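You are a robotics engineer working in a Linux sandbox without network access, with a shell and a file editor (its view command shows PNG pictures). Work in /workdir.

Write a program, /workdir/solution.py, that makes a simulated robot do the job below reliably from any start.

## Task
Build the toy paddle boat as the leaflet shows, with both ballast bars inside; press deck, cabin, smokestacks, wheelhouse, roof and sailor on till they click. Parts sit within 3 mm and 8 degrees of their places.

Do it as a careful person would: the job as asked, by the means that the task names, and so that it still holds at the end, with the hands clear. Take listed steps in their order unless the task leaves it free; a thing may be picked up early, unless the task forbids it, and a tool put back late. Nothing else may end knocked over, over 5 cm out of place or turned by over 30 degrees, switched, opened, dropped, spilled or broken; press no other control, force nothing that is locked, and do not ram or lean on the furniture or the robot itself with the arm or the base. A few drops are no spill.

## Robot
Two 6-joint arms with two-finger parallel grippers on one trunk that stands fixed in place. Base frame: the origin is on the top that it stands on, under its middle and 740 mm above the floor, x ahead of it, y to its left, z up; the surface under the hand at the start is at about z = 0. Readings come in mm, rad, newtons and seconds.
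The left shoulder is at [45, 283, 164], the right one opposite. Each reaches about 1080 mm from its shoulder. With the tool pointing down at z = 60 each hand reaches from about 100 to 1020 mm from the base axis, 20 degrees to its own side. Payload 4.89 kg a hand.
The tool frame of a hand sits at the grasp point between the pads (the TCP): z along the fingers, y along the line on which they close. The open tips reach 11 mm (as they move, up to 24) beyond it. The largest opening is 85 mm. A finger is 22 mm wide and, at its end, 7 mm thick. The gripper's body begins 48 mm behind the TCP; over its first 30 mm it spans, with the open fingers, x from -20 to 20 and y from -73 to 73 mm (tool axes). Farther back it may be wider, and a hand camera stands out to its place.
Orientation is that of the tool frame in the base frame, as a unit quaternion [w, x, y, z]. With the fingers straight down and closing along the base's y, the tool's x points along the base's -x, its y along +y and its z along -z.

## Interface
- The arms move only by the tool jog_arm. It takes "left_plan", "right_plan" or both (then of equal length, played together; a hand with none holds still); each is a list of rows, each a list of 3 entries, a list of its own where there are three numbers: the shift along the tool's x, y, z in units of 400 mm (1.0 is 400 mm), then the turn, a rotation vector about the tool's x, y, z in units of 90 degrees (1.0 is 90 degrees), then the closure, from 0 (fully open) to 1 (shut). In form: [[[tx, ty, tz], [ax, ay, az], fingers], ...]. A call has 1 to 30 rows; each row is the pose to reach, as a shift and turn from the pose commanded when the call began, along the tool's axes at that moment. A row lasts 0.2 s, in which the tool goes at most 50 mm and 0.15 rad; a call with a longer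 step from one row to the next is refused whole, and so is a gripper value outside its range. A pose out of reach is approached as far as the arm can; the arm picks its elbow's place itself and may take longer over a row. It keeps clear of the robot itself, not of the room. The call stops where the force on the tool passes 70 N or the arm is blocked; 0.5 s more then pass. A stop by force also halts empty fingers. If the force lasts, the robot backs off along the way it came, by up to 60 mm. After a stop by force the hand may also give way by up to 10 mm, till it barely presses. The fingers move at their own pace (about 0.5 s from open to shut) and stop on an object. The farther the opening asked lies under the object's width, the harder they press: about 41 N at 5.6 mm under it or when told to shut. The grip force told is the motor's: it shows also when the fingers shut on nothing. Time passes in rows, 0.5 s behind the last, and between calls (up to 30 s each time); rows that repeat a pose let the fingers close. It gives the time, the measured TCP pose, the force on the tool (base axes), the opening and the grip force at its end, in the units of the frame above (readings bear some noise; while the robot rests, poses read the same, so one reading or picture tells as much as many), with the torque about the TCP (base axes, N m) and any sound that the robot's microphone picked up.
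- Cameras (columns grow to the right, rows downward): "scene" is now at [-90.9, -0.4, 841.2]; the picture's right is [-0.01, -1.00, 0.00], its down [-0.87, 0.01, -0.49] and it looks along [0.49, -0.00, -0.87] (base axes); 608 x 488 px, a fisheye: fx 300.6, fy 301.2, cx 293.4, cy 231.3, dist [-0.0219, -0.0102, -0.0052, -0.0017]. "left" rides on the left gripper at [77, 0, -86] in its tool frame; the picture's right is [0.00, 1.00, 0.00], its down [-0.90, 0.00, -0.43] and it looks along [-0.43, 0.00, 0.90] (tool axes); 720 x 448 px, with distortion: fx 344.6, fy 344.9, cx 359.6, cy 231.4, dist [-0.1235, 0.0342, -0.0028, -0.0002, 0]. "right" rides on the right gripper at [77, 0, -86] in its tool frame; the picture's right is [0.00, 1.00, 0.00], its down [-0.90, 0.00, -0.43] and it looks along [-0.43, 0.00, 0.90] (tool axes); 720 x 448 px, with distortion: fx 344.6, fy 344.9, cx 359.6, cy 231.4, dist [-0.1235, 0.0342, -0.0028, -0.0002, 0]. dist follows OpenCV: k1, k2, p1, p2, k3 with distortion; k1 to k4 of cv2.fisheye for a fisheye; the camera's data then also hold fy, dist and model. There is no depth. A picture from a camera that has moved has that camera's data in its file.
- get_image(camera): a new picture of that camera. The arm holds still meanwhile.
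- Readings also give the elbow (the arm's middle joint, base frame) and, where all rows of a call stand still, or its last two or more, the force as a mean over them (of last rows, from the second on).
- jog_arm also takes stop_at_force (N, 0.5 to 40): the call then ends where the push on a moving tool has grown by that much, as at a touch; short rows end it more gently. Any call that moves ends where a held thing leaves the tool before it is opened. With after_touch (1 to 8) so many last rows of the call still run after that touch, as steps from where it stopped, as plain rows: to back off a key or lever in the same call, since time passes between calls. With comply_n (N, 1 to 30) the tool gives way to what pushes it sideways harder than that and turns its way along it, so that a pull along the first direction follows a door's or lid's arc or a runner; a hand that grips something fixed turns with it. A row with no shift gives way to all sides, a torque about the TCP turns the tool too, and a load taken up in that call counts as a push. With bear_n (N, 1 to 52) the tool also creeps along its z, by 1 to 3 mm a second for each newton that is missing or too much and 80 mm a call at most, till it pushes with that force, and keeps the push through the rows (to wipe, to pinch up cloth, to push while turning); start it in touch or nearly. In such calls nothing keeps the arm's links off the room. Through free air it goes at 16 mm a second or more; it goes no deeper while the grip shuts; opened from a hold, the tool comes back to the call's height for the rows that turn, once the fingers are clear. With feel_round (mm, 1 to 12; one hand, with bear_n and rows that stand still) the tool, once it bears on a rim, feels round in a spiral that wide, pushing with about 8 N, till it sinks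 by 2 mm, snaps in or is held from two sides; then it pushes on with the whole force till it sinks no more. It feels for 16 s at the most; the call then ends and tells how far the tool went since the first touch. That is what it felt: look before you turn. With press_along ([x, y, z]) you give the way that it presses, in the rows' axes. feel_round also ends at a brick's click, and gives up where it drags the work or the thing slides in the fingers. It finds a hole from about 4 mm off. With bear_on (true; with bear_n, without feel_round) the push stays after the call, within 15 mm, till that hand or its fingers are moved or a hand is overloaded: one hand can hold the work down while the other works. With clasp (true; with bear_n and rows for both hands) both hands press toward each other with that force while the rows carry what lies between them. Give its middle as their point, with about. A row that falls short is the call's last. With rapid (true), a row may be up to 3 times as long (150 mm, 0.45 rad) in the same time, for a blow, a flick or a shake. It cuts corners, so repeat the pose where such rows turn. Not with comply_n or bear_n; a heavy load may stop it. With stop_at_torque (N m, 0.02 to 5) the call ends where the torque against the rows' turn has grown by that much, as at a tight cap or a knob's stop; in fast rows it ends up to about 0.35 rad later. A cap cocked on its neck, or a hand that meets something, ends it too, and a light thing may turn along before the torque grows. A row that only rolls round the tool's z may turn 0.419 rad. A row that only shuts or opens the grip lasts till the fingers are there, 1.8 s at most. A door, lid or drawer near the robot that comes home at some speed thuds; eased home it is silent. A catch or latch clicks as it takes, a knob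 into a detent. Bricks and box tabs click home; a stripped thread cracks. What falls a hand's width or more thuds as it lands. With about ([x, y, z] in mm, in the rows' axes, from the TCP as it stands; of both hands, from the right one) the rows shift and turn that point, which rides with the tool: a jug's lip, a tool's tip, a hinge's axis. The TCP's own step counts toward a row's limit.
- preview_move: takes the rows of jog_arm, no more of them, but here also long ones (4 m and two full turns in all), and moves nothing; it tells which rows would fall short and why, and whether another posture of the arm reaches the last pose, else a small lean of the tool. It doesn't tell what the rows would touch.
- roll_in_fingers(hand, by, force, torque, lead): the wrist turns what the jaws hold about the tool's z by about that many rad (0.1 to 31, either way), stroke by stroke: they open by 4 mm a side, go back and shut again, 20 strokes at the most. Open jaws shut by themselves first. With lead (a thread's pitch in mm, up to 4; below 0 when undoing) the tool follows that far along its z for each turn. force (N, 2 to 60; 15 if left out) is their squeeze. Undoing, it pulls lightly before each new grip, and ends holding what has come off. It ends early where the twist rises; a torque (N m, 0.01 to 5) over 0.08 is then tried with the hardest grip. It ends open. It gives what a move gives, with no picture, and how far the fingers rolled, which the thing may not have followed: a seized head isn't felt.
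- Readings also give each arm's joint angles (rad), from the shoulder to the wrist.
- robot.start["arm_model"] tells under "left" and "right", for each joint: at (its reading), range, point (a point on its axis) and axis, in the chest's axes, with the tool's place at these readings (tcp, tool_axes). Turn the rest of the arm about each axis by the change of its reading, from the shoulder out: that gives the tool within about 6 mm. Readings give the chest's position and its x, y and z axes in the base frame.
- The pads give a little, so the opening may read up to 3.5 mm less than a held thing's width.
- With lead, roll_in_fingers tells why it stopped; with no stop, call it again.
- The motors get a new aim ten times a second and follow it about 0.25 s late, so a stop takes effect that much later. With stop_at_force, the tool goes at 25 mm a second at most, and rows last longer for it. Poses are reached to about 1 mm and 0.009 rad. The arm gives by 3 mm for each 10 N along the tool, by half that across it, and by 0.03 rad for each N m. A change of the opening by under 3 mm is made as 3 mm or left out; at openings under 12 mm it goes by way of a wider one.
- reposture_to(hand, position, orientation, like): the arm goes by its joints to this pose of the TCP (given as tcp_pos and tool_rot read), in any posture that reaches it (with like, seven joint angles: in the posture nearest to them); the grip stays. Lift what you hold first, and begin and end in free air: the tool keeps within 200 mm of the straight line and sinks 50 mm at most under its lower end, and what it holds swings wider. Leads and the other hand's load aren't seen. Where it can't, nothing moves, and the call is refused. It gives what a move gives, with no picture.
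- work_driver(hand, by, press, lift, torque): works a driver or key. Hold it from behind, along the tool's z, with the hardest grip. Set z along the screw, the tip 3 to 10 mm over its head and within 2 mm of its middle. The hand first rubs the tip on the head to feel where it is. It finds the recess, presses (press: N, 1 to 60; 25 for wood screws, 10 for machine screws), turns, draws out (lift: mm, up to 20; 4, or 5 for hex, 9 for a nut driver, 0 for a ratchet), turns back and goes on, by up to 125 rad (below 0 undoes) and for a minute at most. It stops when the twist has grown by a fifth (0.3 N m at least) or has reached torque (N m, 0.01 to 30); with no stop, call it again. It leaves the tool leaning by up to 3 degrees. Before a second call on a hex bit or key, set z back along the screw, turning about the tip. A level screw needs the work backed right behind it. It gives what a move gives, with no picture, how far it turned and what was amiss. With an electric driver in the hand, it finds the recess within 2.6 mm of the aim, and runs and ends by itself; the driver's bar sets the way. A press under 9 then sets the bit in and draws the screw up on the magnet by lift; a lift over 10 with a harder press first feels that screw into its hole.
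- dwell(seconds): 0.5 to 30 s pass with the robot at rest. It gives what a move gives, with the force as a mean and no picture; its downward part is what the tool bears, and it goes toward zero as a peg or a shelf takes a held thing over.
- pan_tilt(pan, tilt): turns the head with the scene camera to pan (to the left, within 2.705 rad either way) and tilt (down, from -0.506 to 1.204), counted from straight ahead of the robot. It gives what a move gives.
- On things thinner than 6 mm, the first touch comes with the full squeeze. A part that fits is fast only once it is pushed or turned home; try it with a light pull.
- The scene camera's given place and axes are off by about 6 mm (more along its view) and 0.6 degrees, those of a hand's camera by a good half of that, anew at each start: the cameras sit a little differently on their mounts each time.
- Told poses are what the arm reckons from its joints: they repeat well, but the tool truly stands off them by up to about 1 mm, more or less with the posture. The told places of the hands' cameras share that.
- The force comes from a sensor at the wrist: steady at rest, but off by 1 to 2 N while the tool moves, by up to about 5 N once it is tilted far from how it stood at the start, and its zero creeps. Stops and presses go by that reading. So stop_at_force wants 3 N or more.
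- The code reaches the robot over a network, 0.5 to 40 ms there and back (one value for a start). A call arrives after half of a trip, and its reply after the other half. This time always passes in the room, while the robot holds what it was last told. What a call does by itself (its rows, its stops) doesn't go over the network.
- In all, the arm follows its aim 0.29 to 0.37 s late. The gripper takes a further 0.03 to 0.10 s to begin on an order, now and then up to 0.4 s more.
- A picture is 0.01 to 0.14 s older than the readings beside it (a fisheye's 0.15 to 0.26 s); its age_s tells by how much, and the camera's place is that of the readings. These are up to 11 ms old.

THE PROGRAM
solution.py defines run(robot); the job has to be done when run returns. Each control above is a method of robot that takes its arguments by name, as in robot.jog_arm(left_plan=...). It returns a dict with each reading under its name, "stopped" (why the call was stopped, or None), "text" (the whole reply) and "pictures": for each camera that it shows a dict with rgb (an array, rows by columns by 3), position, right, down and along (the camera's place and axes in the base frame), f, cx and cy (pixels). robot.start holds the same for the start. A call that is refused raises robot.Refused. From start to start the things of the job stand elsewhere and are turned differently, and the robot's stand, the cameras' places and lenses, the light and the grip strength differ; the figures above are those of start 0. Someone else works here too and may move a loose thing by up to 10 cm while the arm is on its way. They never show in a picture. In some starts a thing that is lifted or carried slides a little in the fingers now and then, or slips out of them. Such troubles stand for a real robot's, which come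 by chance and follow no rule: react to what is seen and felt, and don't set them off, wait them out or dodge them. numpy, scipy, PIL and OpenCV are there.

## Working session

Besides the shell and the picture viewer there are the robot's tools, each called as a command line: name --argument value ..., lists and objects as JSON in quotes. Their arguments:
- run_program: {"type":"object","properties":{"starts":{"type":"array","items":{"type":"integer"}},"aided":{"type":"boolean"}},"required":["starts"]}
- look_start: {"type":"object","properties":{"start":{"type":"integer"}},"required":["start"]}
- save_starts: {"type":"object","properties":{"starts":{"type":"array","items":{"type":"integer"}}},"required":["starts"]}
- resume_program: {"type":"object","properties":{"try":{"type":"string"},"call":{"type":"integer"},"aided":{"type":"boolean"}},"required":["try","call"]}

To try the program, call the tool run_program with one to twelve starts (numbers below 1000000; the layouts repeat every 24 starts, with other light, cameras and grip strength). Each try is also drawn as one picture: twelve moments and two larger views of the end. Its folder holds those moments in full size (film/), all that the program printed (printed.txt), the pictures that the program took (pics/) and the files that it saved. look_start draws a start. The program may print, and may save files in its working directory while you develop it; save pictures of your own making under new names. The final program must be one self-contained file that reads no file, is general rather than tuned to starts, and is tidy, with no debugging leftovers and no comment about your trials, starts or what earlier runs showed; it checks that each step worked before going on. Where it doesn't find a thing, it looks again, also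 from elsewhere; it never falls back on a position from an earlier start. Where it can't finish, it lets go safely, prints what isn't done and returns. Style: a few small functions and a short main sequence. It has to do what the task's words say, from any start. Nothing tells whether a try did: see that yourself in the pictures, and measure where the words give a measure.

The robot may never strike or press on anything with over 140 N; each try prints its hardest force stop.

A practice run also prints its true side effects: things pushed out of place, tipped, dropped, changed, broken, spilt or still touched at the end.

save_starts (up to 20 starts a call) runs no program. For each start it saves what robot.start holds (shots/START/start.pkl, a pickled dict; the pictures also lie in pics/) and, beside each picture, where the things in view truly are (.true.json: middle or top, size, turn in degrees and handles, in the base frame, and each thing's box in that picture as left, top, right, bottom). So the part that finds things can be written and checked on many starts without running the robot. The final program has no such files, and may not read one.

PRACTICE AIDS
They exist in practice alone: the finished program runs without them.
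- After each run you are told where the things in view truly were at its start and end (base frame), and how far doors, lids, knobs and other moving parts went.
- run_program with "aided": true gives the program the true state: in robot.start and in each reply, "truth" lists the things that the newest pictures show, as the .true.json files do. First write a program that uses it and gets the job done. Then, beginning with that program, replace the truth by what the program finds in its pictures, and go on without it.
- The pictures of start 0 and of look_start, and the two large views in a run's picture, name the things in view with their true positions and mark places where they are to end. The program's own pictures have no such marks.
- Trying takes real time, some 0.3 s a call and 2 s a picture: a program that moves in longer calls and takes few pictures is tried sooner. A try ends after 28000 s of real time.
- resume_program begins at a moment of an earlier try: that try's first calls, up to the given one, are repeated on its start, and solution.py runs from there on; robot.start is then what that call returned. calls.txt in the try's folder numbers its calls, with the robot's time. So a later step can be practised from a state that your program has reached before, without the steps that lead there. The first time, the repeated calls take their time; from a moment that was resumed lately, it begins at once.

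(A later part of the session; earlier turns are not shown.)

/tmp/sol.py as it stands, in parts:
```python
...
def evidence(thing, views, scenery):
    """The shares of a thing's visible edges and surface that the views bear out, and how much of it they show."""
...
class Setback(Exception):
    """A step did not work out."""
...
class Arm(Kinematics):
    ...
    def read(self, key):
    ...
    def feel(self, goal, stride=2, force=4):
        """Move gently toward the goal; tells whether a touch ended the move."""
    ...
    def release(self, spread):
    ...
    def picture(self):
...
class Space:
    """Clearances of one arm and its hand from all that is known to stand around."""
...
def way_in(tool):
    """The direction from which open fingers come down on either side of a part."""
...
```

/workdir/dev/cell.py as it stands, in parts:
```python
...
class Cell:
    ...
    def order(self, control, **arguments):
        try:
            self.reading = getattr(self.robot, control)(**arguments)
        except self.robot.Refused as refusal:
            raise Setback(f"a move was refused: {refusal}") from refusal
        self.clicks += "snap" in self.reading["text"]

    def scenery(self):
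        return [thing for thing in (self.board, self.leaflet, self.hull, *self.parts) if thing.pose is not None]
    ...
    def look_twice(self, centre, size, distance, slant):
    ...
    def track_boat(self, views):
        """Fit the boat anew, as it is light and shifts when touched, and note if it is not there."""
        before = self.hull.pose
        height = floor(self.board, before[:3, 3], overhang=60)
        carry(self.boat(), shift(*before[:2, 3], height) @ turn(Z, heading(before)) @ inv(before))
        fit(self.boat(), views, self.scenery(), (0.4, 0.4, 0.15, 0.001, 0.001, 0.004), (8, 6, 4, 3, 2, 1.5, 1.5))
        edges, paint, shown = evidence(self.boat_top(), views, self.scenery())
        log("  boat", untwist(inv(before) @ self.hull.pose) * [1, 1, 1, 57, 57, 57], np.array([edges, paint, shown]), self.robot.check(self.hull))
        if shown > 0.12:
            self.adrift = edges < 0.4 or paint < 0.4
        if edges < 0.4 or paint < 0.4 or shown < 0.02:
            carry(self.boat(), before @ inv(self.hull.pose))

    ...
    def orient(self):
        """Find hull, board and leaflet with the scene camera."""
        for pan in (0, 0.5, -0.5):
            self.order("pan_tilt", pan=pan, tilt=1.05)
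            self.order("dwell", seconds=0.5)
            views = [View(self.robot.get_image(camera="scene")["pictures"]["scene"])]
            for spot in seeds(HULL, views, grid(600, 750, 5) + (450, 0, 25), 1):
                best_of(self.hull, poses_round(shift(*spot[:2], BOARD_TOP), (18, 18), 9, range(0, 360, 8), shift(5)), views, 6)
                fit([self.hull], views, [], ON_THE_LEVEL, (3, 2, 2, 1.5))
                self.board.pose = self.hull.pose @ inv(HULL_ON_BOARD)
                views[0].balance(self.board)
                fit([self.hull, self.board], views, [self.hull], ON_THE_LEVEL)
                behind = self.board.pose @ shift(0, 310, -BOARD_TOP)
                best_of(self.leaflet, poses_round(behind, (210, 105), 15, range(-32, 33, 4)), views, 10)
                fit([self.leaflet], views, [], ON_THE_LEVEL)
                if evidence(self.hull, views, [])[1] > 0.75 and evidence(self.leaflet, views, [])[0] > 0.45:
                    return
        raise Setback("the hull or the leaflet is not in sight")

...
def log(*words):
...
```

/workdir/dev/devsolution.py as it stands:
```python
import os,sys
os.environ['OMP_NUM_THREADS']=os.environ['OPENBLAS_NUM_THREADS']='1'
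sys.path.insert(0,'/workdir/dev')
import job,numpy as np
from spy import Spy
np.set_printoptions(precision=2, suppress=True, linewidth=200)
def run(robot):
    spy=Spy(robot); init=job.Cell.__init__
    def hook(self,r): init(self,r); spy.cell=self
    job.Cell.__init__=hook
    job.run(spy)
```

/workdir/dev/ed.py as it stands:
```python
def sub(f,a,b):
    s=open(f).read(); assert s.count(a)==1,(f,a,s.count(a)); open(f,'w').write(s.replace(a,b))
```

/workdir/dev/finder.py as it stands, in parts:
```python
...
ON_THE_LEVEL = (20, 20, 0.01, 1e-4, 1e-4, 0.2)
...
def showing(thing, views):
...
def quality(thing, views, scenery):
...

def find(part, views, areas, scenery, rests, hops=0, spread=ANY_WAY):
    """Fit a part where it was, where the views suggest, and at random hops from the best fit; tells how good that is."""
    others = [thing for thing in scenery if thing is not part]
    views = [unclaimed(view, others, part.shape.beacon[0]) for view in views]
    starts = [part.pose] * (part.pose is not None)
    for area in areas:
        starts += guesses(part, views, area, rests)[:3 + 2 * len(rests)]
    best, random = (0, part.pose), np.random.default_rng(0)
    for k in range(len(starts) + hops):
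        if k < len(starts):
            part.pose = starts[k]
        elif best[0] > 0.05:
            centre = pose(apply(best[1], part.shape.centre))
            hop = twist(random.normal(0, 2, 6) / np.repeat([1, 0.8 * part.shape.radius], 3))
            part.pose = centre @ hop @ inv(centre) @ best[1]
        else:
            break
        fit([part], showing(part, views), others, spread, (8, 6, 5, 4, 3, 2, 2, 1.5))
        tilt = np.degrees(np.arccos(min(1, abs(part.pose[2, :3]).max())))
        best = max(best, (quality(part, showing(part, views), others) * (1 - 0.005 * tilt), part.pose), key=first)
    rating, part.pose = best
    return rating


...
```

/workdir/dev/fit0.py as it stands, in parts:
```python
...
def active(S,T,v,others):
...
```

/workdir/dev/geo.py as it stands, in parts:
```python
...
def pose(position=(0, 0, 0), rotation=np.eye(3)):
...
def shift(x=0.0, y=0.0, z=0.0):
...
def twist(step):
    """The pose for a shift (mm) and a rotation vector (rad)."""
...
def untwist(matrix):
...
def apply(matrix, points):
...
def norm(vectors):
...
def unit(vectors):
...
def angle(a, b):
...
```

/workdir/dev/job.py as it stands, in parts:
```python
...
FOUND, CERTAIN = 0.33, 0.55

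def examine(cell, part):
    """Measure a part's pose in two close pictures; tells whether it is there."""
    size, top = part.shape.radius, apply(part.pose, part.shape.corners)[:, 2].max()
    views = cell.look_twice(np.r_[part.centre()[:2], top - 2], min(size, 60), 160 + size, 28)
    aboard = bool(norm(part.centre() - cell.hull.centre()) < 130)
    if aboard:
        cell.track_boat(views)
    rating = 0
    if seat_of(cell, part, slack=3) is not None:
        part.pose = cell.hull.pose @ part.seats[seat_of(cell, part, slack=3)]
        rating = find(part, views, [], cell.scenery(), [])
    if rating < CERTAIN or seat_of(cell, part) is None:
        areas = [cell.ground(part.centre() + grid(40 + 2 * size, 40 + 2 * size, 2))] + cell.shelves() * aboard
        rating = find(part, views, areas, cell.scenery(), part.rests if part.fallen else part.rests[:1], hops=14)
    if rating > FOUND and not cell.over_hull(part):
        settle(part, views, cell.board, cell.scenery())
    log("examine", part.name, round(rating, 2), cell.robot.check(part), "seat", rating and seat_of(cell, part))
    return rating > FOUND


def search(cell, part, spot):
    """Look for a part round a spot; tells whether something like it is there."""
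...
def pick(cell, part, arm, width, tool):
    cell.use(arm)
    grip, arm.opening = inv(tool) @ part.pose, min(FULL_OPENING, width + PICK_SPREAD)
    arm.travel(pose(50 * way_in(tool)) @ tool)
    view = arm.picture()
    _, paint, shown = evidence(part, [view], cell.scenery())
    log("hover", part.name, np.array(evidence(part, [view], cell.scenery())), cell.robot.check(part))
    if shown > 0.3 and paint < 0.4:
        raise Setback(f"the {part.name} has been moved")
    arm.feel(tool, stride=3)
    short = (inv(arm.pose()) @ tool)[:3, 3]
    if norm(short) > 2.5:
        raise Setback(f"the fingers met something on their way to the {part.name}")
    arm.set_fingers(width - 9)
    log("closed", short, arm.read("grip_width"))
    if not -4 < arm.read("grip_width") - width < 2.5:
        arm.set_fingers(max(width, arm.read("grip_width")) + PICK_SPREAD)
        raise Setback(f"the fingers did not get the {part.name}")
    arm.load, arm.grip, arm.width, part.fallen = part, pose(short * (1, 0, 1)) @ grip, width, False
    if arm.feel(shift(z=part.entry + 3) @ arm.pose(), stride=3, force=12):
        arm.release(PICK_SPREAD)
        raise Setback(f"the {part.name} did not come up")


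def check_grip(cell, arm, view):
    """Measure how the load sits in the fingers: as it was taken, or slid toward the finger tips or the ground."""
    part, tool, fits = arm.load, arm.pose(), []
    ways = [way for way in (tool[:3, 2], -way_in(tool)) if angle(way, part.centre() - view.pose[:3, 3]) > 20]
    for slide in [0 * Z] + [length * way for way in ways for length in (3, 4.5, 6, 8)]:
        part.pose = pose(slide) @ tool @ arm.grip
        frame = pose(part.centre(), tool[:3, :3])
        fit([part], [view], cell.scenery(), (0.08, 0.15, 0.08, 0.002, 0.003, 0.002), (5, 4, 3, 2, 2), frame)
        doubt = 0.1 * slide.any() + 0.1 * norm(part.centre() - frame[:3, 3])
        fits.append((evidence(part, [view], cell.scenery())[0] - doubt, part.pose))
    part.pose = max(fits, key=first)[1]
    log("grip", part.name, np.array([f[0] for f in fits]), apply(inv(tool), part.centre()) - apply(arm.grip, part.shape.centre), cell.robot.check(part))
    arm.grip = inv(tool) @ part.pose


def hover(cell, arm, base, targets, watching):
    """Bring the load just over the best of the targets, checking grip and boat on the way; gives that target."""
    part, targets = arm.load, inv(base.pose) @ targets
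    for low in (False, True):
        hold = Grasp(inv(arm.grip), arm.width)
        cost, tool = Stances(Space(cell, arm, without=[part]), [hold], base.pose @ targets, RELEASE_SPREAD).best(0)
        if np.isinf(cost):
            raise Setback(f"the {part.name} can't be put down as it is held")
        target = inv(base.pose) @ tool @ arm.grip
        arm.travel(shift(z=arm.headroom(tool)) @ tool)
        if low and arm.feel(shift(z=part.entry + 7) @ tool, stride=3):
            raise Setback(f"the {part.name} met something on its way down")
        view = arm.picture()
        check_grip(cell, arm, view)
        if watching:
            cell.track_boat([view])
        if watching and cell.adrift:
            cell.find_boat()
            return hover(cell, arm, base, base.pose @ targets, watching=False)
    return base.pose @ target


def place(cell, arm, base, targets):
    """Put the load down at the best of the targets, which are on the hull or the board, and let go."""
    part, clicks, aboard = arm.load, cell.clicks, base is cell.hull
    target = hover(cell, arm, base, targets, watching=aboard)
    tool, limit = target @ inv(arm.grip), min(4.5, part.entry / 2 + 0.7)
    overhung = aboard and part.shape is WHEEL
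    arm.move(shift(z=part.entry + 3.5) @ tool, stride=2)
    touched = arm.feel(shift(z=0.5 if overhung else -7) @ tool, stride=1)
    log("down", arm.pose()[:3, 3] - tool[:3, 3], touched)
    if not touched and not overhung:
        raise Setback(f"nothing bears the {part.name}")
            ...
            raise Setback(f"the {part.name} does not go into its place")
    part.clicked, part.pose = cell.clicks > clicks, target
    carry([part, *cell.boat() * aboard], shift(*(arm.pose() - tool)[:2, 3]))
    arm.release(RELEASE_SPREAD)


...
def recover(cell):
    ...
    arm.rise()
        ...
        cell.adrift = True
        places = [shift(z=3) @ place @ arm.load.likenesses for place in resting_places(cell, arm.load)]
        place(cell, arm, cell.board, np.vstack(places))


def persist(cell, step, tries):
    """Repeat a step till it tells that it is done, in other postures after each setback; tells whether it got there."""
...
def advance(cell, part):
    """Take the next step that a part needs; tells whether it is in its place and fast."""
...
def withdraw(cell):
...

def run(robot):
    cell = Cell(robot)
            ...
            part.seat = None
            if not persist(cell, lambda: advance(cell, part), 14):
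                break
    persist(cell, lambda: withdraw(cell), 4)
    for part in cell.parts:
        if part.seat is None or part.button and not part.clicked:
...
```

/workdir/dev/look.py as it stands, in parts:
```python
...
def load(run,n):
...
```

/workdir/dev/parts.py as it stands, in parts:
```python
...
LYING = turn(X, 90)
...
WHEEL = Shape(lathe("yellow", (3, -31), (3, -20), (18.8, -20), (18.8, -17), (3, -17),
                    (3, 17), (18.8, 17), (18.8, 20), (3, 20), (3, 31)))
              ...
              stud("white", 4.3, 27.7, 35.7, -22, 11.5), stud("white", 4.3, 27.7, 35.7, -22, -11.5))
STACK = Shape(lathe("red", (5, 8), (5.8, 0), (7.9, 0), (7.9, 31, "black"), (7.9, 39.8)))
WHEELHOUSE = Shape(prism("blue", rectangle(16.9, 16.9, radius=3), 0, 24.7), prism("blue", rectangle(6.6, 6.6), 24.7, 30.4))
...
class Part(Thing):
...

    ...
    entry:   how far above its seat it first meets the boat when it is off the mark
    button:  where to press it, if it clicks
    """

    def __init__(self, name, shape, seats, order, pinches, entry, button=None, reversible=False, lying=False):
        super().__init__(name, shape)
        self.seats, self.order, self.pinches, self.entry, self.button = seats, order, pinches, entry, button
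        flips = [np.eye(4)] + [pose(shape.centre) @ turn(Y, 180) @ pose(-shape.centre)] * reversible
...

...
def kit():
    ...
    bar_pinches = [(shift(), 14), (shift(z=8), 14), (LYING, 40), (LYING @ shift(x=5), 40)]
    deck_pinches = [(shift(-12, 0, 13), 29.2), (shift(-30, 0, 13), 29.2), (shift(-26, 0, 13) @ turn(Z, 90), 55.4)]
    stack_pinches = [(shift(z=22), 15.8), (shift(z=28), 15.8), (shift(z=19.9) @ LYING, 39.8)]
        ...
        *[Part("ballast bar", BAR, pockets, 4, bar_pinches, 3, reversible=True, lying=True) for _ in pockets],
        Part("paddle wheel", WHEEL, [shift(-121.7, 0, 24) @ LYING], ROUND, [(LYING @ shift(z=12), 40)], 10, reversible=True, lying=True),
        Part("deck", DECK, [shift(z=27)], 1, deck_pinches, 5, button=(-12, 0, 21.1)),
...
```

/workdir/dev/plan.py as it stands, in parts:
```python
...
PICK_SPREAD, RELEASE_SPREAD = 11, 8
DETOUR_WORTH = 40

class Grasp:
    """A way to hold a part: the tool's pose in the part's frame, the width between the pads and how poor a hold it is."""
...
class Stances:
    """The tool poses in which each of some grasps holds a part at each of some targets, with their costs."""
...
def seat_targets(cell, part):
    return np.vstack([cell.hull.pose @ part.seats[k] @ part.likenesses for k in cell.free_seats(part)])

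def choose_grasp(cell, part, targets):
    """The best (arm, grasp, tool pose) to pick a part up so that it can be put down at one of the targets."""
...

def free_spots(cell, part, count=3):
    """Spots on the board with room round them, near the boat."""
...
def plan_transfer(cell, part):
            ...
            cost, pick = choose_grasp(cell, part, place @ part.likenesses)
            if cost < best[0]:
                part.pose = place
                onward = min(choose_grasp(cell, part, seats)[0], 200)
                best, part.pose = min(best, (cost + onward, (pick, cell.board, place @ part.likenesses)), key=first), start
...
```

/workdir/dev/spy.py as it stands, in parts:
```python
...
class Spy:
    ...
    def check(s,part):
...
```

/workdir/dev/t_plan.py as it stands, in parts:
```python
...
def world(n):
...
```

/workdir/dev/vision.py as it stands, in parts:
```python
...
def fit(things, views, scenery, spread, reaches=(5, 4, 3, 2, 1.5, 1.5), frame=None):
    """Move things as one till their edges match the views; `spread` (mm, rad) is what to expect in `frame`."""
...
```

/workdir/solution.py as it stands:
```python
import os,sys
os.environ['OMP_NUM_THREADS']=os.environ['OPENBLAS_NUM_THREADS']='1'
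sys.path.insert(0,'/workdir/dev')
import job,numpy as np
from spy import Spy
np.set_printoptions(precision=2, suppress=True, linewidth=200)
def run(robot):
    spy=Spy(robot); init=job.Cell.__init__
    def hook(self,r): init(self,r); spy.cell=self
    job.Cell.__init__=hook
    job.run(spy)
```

View /workdir/v/a.png

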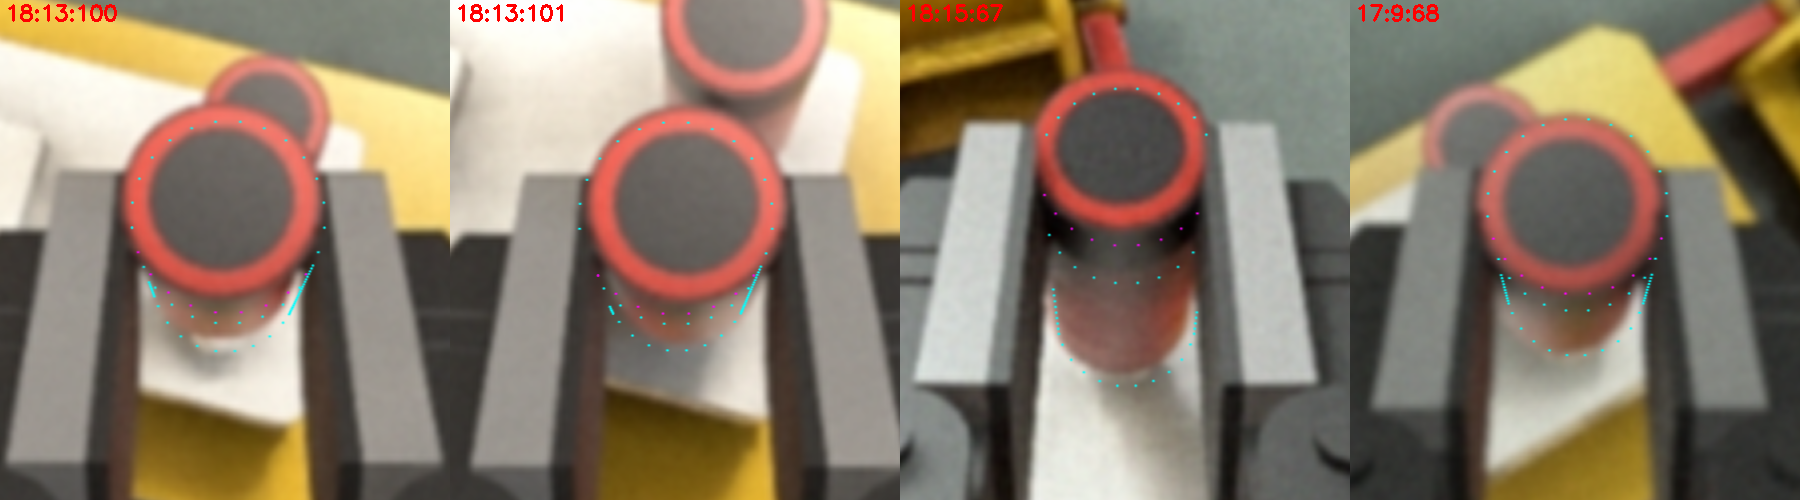

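```bash
cd /workdir/dev; python - <<'E'
from ed import sub
sub('parts.py','(7.9, 31, "black"), (7.9, 39.8)))','(7.9, 31, "black"), (7.9, 39.8, "red"), (5.7, 39.8, "black")))')
sub('parts.py','''    button:  where to press it, if it clicks
''','''    button:  where to press it, if it clicks
    drop:    how far above its seat it is let go, if the boat would tip under the hand there
''')
sub('parts.py','button=None, reversible=False, lying=False):','button=None, drop=0, reversible=False, lying=False):')
sub('parts.py','self.seats, self.order, self.pinches, self.entry, self.button = seats, order, pinches, entry, button',
 'self.seats, self.order, self.pinches, self.entry, self.button, self.drop = seats, order, pinches, entry, button, drop')
sub('parts.py','[(LYING @ shift(z=12), 40)], 10, reversible=True','wheel_pinches, 8, drop=5, reversible=True')
sub('parts.py','    deck_pinches = ','''    wheel_pinches = [(LYING @ shift(z=7), 40), (LYING @ shift(z=12), 40), (shift(z=18.5), 37.6), (shift(z=30), 6)]
    deck_pinches = ''')
sub('plan.py','cell.hull.pose @ part.seats[k] @ part.likenesses for','cell.hull.pose @ shift(z=part.drop) @ part.seats[k] @ part.likenesses for')
# leaflet
sub('cell.py','''                fit([self.leaflet], views, [], ON_THE_LEVEL)
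                if evidence(self.hull, views, [])[1] > 0.75 and evidence(self.leaflet, views, [])[0] > 0.45:
''','''                sideways = [self.leaflet.pose @ shift(x) for x in range(-120, 121, 10)]
                rating, self.leaflet.pose = max((fit_from(start, self.leaflet, views, [], ON_THE_LEVEL) for start in sideways), key=first)
                log("leaflet", rating)
                if evidence(self.hull, views, [])[1] > 0.75 and rating > 0.3:
''')
sub('finder.py','''def find(part''','''def fit_from(start, thing, views, scenery, spread):
    """The quality and the pose of a fit that begins at `start`."""
    thing.pose = start
    fit([thing], showing(thing, views), scenery, spread, (8, 6, 5, 4, 3, 2, 2, 1.5))
    tilt = np.degrees(np.arccos(min(1, abs(thing.pose[2, :3]).max())))
    return quality(thing, showing(thing, views), scenery) * (1 - 0.005 * tilt), thing.pose


def find(part''')
s=open('finder.py').read()
a=s.index('    best, random = (0, part.pose)'); b=s.index('    rating, part.pose = best')
s=s[:a]+'''    best = max([(0, part.pose)] + [fit_from(start, part, views, others, spread) for start in starts], key=first)
    for hop in np.random.default_rng(0).normal(0, 2, (hops * (best[0] > 0.05), 6)) / np.repeat([1, 0.8 * part.shape.radius], 3):
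        centre = pose(apply(best[1], part.shape.centre))
        best = max(best, fit_from(centre @ twist(hop) @ inv(centre) @ best[1], part, views, others, spread), key=first)
'''+s[b:]
s=s.replace('(hops * (best[0] > 0.05), 6)','(hops if best[0] > 0.05 else 0, 6)')
open('finder.py','w').write(s)
sub('cell.py','''        self.clicks += "snap" in self.reading["text"]
''','''        self.clicks += "snap" in self.reading["text"]
        self.leaflet_margin += 15 * ("leant on" in self.reading["text"])
''')
sub('cell.py','self.adrift = edges < 0.4 or paint < 0.4','self.adrift = edges < 0.3 or paint < 0.4')
sub('cell.py','if edges < 0.4 or paint < 0.4 or shown < 0.02','if edges < 0.3 or paint < 0.4 or shown < 0.02')
# examine / hover check
sub('job.py','''def examine(cell, part):
    """Measure a part's pose in two close pictures; tells whether it is there."""
    size, top = part.shape.radius, apply(part.pose, part.shape.corners)[:, 2].max()
    views = cell.look_twice(np.r_[part.centre()[:2], top - 2], min(size, 60), 160 + size, 28)
''','''def examine(cell, part, again=2):
    """Measure a part's pose in two close pictures, and again if it is off their middle; tells whether it is there."""
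    size, spot, top = part.shape.radius, part.centre(), apply(part.pose, part.shape.corners)[:, 2].max()
    views = cell.look_twice(np.r_[spot[:2], top - 2], min(size, 60), 160 + size, 28)
''')
sub('job.py','''    return rating > FOUND


def search''','''    if again and rating > FOUND and norm(part.centre() - spot) > 20:
        return examine(cell, part, again - 1)
    return rating > FOUND


def search''')
sub('job.py','''    view = arm.picture()
    _, paint, shown = evidence(part, [view], cell.scenery())
    log("hover", part.name, np.array(evidence(part, [view], cell.scenery())), cell.robot.check(part))
    if shown > 0.3 and paint < 0.4:
''','''    view = arm.picture()
    fit([part], [view], cell.scenery(), (0.3, 0.3, 0.1, 0.002, 0.002, 0.005), (4, 3, 2, 2))
    edges, paint, shown = evidence(part, [view], cell.scenery())
    log("hover", part.name, np.array([edges, paint, shown]), part.centre() - apply(tool @ grip, part.shape.centre), cell.robot.check(part))
    if shown > 0.3 and (edges < 0.25 or paint < 0.3):
''')
# hover lenient
sub('job.py','''        hold = Grasp(inv(arm.grip), arm.width)
        cost, tool = Stances(Space(cell, arm, without=[part]), [hold], base.pose @ targets, RELEASE_SPREAD).best(0)
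        if np.isinf(cost):
            raise Setback(f"the {part.name} can't be put down as it is held")
        target =''','''        tool = stance_for(cell, arm, base.pose @ targets)
        target =''')
sub('plan.py','''def free_spots(''','''def stance_for(cell, arm, targets):
    """The tool pose that puts the load at the best of the targets; the fingers may touch down a little before it."""
    for lift in (0, 2, 5):
        space, hold = Space(cell, arm, without=[arm.load]), Grasp(inv(arm.grip), arm.width)
        cost, tool = Stances(space, [hold], shift(z=lift) @ targets, RELEASE_SPREAD).best(0)
        if np.isfinite(cost):
            return shift(z=-lift) @ tool
    raise Setback(f"the {arm.load.name} can't be put down as it is held")


def free_spots(''')
sub('job.py','''    overhung = aboard and part.shape is WHEEL
''','''    overhung = aboard and part.drop > 0
''')
sub('job.py','shift(z=0.5 if overhung else -7)','shift(z=0 if overhung else -9)')
sub('job.py','''    part.clicked, part.pose = cell.clicks > clicks, target
''','''    part.clicked, part.pose = cell.clicks > clicks, shift(z=-part.drop * aboard) @ target
''')
sub('job.py','[shift(z=3) @ place @ arm.load.likenesses for','[place @ arm.load.likenesses for')
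sub('job.py','advance(cell, part), 14)','advance(cell, part), 20)')
E
cat > t_leaf.py <<'E'
from t_plan import *
from look import load,rundir
import glob,cell as C,types
C.log=lambda *a:out.append(round(a[1],2))
for run in sorted(glob.glob('/workdir/runs/01[4-9]*')):
    n=int(run.split('start')[-1]); out=[]
    if n%2!=int(sys.argv[1]) or n==0: continue
    p=pickle.load(open(run+'/v_001.pkl','rb'))
    if p['cam']!='scene': continue
    w=world(n); T=inv(w.hull.pose)@w.leaflet.pose
    w.order=lambda *a,**k:None; w.robot.get_image=lambda **k:{'pictures':{'scene':p}}; t0=time.time()
    w.orient(); print(run[-11:],out,untwist(inv(T)@inv(w.hull.pose)@w.leaflet.pose)[[0,1,5]]*[1,1,57.3],round(time.time()-t0))
E
export OMP_NUM_THREADS=1 OPENBLAS_NUM_THREADS=1; (python t_leaf.py 0 >/tmp/g0 2>&1 & python t_leaf.py 1 >/tmp/g1 2>&1; wait); cat /tmp/g0 /tmp/g1 | cut -c1-170;  (python t_grip.py 17 0 >/tmp/g0 2>&1 & python t_grip.py 17 1 >/tmp/g1 2>&1; wait); cat /tmp/g0 /tmp/g1 | grep smokest| cut -c1-170
```

```text
014_start10 [np.float64(0.51)] [-3.35 -0.93  0.32] 5
Traceback (most recent call last):
  File "/workdir/dev/t_leaf.py", line 8, in <module>
    p=pickle.load(open(run+'/v_001.pkl','rb'))
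                  ~~~~^^^^^^^^^^^^^^^^^^^^^^^
FileNotFoundError: [Errno 2] No such file or directory: '/workdir/runs/015_start10/v_001.pkl'
014_start19 [np.float64(0.6)] [-0.4  -0.88  0.16] 6
/016_start1 [np.float64(0.52)] [-2.09  1.27 -0.54] 5
/016_start9 [np.float64(0.84)] [0.49 0.71 0.05] 5
/017_start1 [np.float64(0.55)] [-1.16  1.53 -0.59] 6
/017_start9 [np.float64(0.83)] [0.24 0.76 0.13] 5
018_start11 [np.float64(0.72)] [-1.29 -9.34  0.14] 4
018_start13 [np.float64(0.81)] [-0.6  -2.24  0.55] 4
018_start15 [np.float64(0.52)] [0.22 4.51 0.13] 4
018_start17 [np.float64(0.61)] [-2.98 -5.15  0.32] 4
smokestack 26 [0.56 0.69 0.95 0.19 0.66 1.6 ]
/017_start9 068 smokestack [59. 41. 28. 21. 23.] moved [ 0.2 -0.6  0.1] err [ 2.  -1.2  0.1]
018_start11 053 smokestack [68. 68. 30. 14. 15. 12. 18. 11. 12.] moved [-0.8  0.2  2.4] err [-0.8  0.1  2.6]
018_start11 054 smokestack [83. 16. 21. 16. 14. 17. 15. 11. 13.] moved [-0.1  0.6 -0.1] err [-1.1  0.2  2.2]
018_start13 100 smokestack [39. 55. 39. 30. 26.] moved [-0.2 -0.4  2.7] err [-1.  -0.3  2.2]
018_start13 101 smokestack [47. 19. 24. 23. 24.] moved [-0.1  0.3 -0.2] err [-1.   0.1  2.7]
018_start15 066 smokestack [40. 51. 34. 18. 16. 21. 19. 18. 14.] moved [-0.1 -0.4  2.8] err [ 0.1 -0.2  3. ]
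018_start15 067 smokestack [66. 21. 16. 19.  8. 31. 28. 23. 18.] moved [ 0.  -0.1 -0.1] err [ 0.4 -0.3  2.7]
smokestack 28 [0.47 0.71 0.93 0.36 1.17 3.06]
```

```bash
cd /workdir/dev; python - <<'E'
from ed import sub
sub('job.py','''    ways = [way for way in (tool[:3, 2], -way_in(tool)) if angle(way, part.centre() - view.pose[:3, 3]) > 20]
''','''    sight = unit(part.centre() - view.pose[:3, 3])
    across = unit(np.cross(tool[:3, 1], sight))
    ways = [way for way in (tool[:3, 2], -way_in(tool)) if angle(way, sight) > 20]
''')
sub('job.py','''pose(part.centre(), tool[:3, :3])
        fit([part], [view], cell.scenery(), (0.08, 0.15, 0.08, 0.002, 0.003, 0.002), (5, 4, 3, 2, 2), frame)
        doubt = 0.1 * slide.any() + 0.1 * norm(''','''pose(part.centre(), np.c_[across, np.cross(sight, across), sight])
        fit([part], [view], cell.scenery(), (0.4, 0.2, 0.03, 0.002, 0.003, 0.002), (5, 4, 3, 2, 2), frame)
        doubt = 0.12 * slide.any() + 0.08 * norm(''')
E
sed -i "s/    p=pickle.load(open(run+'\/v_001.pkl','rb'))/    if not glob.glob(run+'\/v_001.pkl'): continue\n&/" t_leaf.py
export OMP_NUM_THREADS=1 OPENBLAS_NUM_THREADS=1; (python t_grip.py 17 0 >/tmp/g0 2>&1 & python t_grip.py 17 1 >/tmp/g1 2>&1; wait); cat /tmp/g0 /tmp/g1 | cut -c1-170; python t_leaf.py 0
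```

```text
018_start12 064 smokestack [50. 54. 48. 10. 11. 21. 11. 10. -0.] moved [-1.   0.1  2.3] err [-1.6  0.   2.1]
018_start12 065 smokestack [79. 46. 28.  7.  6.  9.  7.  6.  5.] moved [-0.   0.1 -0. ] err [-2.   0.2  2. ]
018_start14 025 ballast bar [71. 45. 35. 27. 11. 45. 35. 26. 11.] moved [-0.3 -0.4 -0.3] err [ 2.5 -0.1  0.1]
018_start14 032 paddle wheel [21.  4.  9. 10. 12.  4.  9.  9. 12.] moved [0.3 0.  0.2] err [-0.7  0.4 -2.9]
018_start14 033 paddle wheel [26. 12. 14. 15. 13. 11. 13. 15. 14.] moved [ 0.2 -0.2  0.1] err [-0.7  0.3 -3.1]
018_start20 029 ballast bar [70. 74. 68. 44. 43. 74. 68. 44. 43.] moved [-1.   0.4  2.3] err [-0.1  0.9  0.6]
ballast bar 32 [0.3  0.62 0.87 0.2  0.81 2.54]
paddle wheel 28 [0.21 0.34 0.48 0.26 0.81 3.23]
deck 10 [0.52 0.57 0.65 0.43 0.8  0.91]
cabin 10 [0.5  0.58 0.75 0.12 0.57 0.86]
smokestack 26 [0.5  0.71 0.95 0.18 0.7  2.78]
wheelhouse 8 [0.62 0.64 0.8  0.11 0.62 0.9 ]
roof 8 [0.65 0.86 0.93 0.32 0.47 0.92]
life ring 6 [0.43 0.51 0.81 0.31 0.52 0.7 ]
sailor 6 [0.5  0.69 0.73 0.86 0.98 1.37]
mast 4 [0.72 0.78 0.86 0.42 0.78 0.97]
/017_start1 111 sailor [25. 46. 47. 44. 22. 21. 35. 41. 44.] moved [ 0.1 -0.3  4.6] err [-0.5 -0.7  0.2]
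/017_start9 068 smokestack [60. 44. 26. 17. 20.] moved [ 0.3 -0.7  0.2] err [ 2.1 -1.3  0.2]
018_start11 019 ballast bar [63. 40. 33. 27. 23. 40. 33. 27. 22.] moved [0. 0. 0.] err [0.  1.1 1.7]
018_start11 046 cabin [15. 27. 41. 32. 16. 27. 41. 32. 16.] moved [ 0.5 -0.4  4.9] err [ 0.  -0.7  0.4]
018_start11 053 smokestack [69. 69. 60.  8. 13. 49. 17.  6. 10.] moved [-0.9  0.2  2.3] err [-1.   0.1  2.6]
018_start11 054 smokestack [84. 52. 19. 17.  8. 16. 11.  5. 12.] moved [ 0.   0.6 -0. ] err [-1.1  0.2  2.2]
018_start13 100 smokestack [37. 52. 38. 31. 29.] moved [-0.4 -0.4  2.7] err [-1.1 -0.3  2.2]
018_start13 101 smokestack [56. 11. 23. 22. 23.] moved [-0.2  0.3 -0.2] err [-1.2  0.1  2.7]
018_start15 066 smokestack [38. 48. 35. 16. 14. 22. 15. 17. 14.] moved [-0.2 -0.4  2.8] err [-0.  -0.3  3. ]
018_start15 067 smokestack [65. 28. 11. 11.  9. 36. 25. 20. 13.] moved [ 0. -0.  0.] err [ 0.2 -0.3  2.8]
ballast bar 52 [0.38 0.64 0.99 0.19 0.87 2.04]
paddle wheel 16 [0.33 0.44 0.55 0.2  0.75 1.15]
deck 10 [0.52 0.59 0.69 0.57 1.02 1.39]
cabin 10 [0.41 0.58 0.69 0.59 0.9  1.49]
smokestack 28 [0.48 0.7  0.93 0.34 1.22 3.06]
wheelhouse 10 [0.53 0.66 0.8  0.38 0.69 1.17]
roof 10 [0.65 0.86 0.96 0.46 0.88 1.17]
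life ring 10 [0.3  0.58 0.8  0.48 0.93 1.19]
sailor 14 [0.45 0.67 0.82 0.28 0.73 1.53]
mast 8 [0.54 0.71 0.85 0.28 0.92 1.51]
014_start10 [np.float64(0.51)] [-3.35 -0.93  0.32] 5
016_start12 [np.float64(0.81)] [ 1.45  0.9  -0.33] 4
016_start22 [np.float64(0.89)] [-3.4   0.67  0.56] 4
017_start12 [np.float64(0.82)] [ 2.24  0.85 -0.41] 4
017_start22 [np.float64(0.9)] [-3.13  0.81  0.51] 4
018_start12 [np.float64(0.81)] [ 1.75  0.89 -0.34] 4
018_start14 [np.float64(0.48)] [-2.    0.54  0.16] 4
018_start16 [np.float64(0.8)] [-1.72 -3.85 -0.11] 4
018_start20 [np.float64(0.84)] [ 1.87 -2.29 -0.02] 4
```

```bash
cd /workdir/dev; python - <<'E'
from ed import sub
sub('parts.py','(7.9, 39.8, "red"), (5.7, 39.8, "black")))','(7.9, 39.4), (7.5, 39.8, "red"), (5.7, 39.8, "black")))')
sub('job.py','(3, 4.5, 6, 8)','(4.2, 6, 8)')
E
export OMP_NUM_THREADS=1 OPENBLAS_NUM_THREADS=1; (python t_grip.py 17 0 >/tmp/g0 2>&1 & python t_grip.py 17 1 >/tmp/g1 2>&1; wait); cat /tmp/g0 /tmp/g1 | grep -E "^.?01|smokest"| cut -c1-170; (python t_plan2.py 2 4 6 8 10 12 14 16 18 20 22 >/tmp/g0 2>&1 & python t_plan2.py 1 3 5 7 9 11 13 15 17 19 21 23 >/tmp/g1 2>&1; wait); cat /tmp/g0 /tmp/g1 | cut -c1-200
```

```text
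018_start14 025 ballast bar [71. 38. 27. 11. 38. 26. 11.] moved [-0.3 -0.4 -0.3] err [ 2.5 -0.1  0.1]
018_start14 032 paddle wheel [21.  9. 10. 12.  9.  9. 12.] moved [0.3 0.  0.2] err [-0.7  0.4 -2.9]
018_start14 033 paddle wheel [26. 14. 15. 13. 13. 15. 14.] moved [ 0.2 -0.2  0.1] err [-0.7  0.3 -3.1]
018_start20 029 ballast bar [70. 69. 44. 43. 69. 44. 43.] moved [0.2 0.5 0.2] err [ 1.1  1.  -1.5]
smokestack 26 [0.51 0.64 0.96 0.14 0.59 1.64]
/017_start1 111 sailor [25. 47. 44. 22. 35. 41. 44.] moved [ 0.3 -0.3  4.4] err [-0.3 -0.7 -0. ]
/017_start9 068 smokestack [56. 26. 17. 16.] moved [ 0.3 -0.7  0.2] err [ 2.1 -1.2  0.2]
018_start11 019 ballast bar [63. 35. 27. 23. 35. 27. 22.] moved [0. 0. 0.] err [0.  1.1 1.7]
018_start11 046 cabin [15. 40. 32. 16. 40. 32. 16.] moved [ 0.5 -0.4  4.7] err [ 0.1 -0.7  0.2]
smokestack 28 [0.39 0.67 0.91 0.41 0.91 2.46]
2 18s yaw 45 cal 4/2 t bar:R11 t bar:R11 wheel:R5 deck:R16 cabin:R13 stack:R7>R26 stack:R26 house:R2 roof:R6  ring:R21 ailor:R35 mast:R8
4 28s yaw 45 cal 2/2 t bar:R11 t bar:R12 wheel:R7 deck:R9 cabin:R8 stack:R9>R25 stack:R29 house:R2 roof:R6  ring:R21 ailor:R34 mast:R7
6 39s yaw 90 cal 1/1 t bar:R14 t bar:R11 wheel:R5 deck:R3 cabin:R7 stack:R8>R25 stack:L27 house:L3 roof:L7  ring:R21 ailor:R11>R33 mast:R7
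8 30s yaw 45 cal 2/2 t bar:R11 t bar:R11 wheel:R7 deck:R9 cabin:R7 stack:R26 stack:R26 house:R2 roof:R6  ring:R21 ailor:R4>R33 mast:R7
10 29s yaw 90 cal 1/1 t bar:R12 t bar:R12 wheel:R5 deck:R3 cabin:R8 stack:R27 stack:L30 house:L2 roof:L6  ring:L21 ailor:L30>L11 mast:L7
12 24s yaw 45 cal 7/2 t bar:R16 t bar:R14 wheel:R8 deck:R11 cabin:R8 stack:R8>R26 stack:R28>R27 house:R2 roof:R6  ring:R21 ailor:R32 mast:R8
14 33s yaw 90 cal 1/1 t bar:R19 t bar:R12 wheel:R13 deck:R3 cabin:R12 stack:L32 stack:L26 house:L10 roof:L6  ring:L22 ailor:L4>L30>L11 mast:L7
16 8s yaw 45 cal 2/2 t bar:R12 t bar:R12 wheel:R7 deck:R8 cabin:R7 stack:R25 stack:R36 house:R2 roof:R6  ring:R21 ailor:R39 mast:R8
18 16s yaw 90 cal 1/1 t bar:R12 t bar:R12 wheel:R5 deck:R3 cabin:L7 stack:L28 stack:L26 house:L3 roof:L6  ring:L22 ailor:R40 mast:R8
20 27s yaw 45 cal 2/2 t bar:R11 t bar:R14 wheel:R7 deck:R12 cabin:R9 stack:R26 stack:R12>R26 house:R3 roof:R6  ring:R21 ailor:R6>R33 mast:R8
22 42s yaw 135 cal 2/2 t bar:L12 t bar:L12 wheel:L4 deck:L5 cabin:L14 stack:L28 stack:L18>L27 house:L3 roof:L18  ring:L23 ailor:L6>L32 mast:L8
1 47s yaw 90 cal 1/1 t bar:R12 t bar:R11 wheel:R6 deck:R8 cabin:R7 stack:L7>L28 stack:L7>L29 house:L3 roof:L6  ring:L22 ailor:L37>L11 mast:L8
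3 38s yaw 90 cal 1/1 t bar:R16 t bar:R11 wheel:R5 deck:R3 cabin:R9 stack:R8>R26 stack:R33 house:R3 roof:L6  ring:L22 ailor:L33>L11 mast:L7
5 8s yaw 45 cal 5/2 t bar:R11 t bar:R11 wheel:R5 deck:R12 cabin:R9 stack:R25 stack:R26 house:R2 roof:R13  ring:R21 ailor:R31 mast:R8
7 8s yaw 45 cal 2/2 t bar:R12 t bar:R22 wheel:R7 deck:R8 cabin:R7 stack:R27 stack:R26 house:R2 roof:R13  ring:R21 ailor:R35 mast:R8
9 43s yaw 45 cal 2/2 t bar:R11 t bar:R17>R11 wheel:R5 deck:R16 cabin:R7 stack:R8>R26 stack:R6>R27 house:R2 roof:R6  ring:R21 ailor:R31 mast:R8
11 29s yaw 90 cal 1/1 t bar:R16 t bar:R12 wheel:R5 deck:R3 cabin:R10 stack:R10>R26 stack:R31 house:L3 roof:L7  ring:L26 ailor:L34>L11 mast:L7
13 30s yaw 45 cal 2/2 t bar:L12 t bar:L30 wheel:L6 deck:L14 cabin:R7 stack:R8>R25 stack:R31 house:R2 roof:R6  ring:R21 ailor:R4>R33 mast:R8
15 38s yaw 90 cal 1/1 t bar:R14 t bar:R17 wheel:R12 deck:R3 cabin:R8 stack:R8>R28 stack:L29 house:L3 roof:L7  ring:L23 ailor:L6>L30>L11 mast:L7
17 37s yaw 90 cal 1/1 t bar:R18 t bar:R12 wheel:R13 deck:R4 cabin:R13 stack:L25 stack:L26 house:L2 roof:L6  ring:L21 ailor:L9>L30>L11 mast:L7
19 56s yaw 90 cal 1/1 t bar:R17 t bar:R16 wheel:R13 deck:R3 cabin:R8 stack:L29 stack:L27 house:L3 roof:L6  ring:L23 ailor:L7>L30>L11 mast:L7
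21 15s yaw 45 cal 2/2 t bar:R11 t bar:R11 wheel:R7 deck:R8 cabin:R7 stack:R26 stack:R7>R26 house:R3 roof:R6  ring:R21 ailor:R40 mast:R8
23 19s yaw 90 cal 1/1 t bar:R12 t bar:R12 wheel:R5 deck:R3 cabin:R7 stack:L26 stack:L34 house:L3 roof:L7  ring:L27 ailor:L33>L11 mast:L7
```

```bash
cd /workdir/dev; python - <<'E'
from ed import sub
sub('plan.py','DETOUR_WORTH = 40','DETOUR_WORTH, DETOUR_COST = 45, 12')
sub('plan.py','onward = min(choose_grasp(cell, part, seats)[0], 200)','onward = DETOUR_COST + min(choose_grasp(cell, part, seats)[0], 200)')
sub('plan.py','            if cost < best[0]:\n','            if cost + DETOUR_COST < best[0]:\n')
sub('job.py','''def run(robot):''','''def let_go(arm):
    """Lower the load where it is till it touches, and open the fingers."""
    arm.feel(shift(z=-arm.pose()[2, 3]) @ arm.pose(), stride=4)
    arm.release(PICK_SPREAD)
    return True


def run(robot):''')
sub('job.py','''    persist(cell, lambda: withdraw(cell), 4)
''','''    if not persist(cell, lambda: withdraw(cell), 4) and cell.active.load:
        persist(cell, lambda: let_go(cell.active), 1)
''')
E
grep -n "DETOUR" plan.py
cd /workdir; cp dev/devsolution.py solution.py; python -c "import solution"
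```

```text
6:DETOUR_WORTH, DETOUR_COST = 45, 12
129:    if direct > DETOUR_WORTH:
132:            if cost + DETOUR_COST < best[0]:
134:                onward = DETOUR_COST + min(choose_grasp(cell, part, seats)[0], 200)
```

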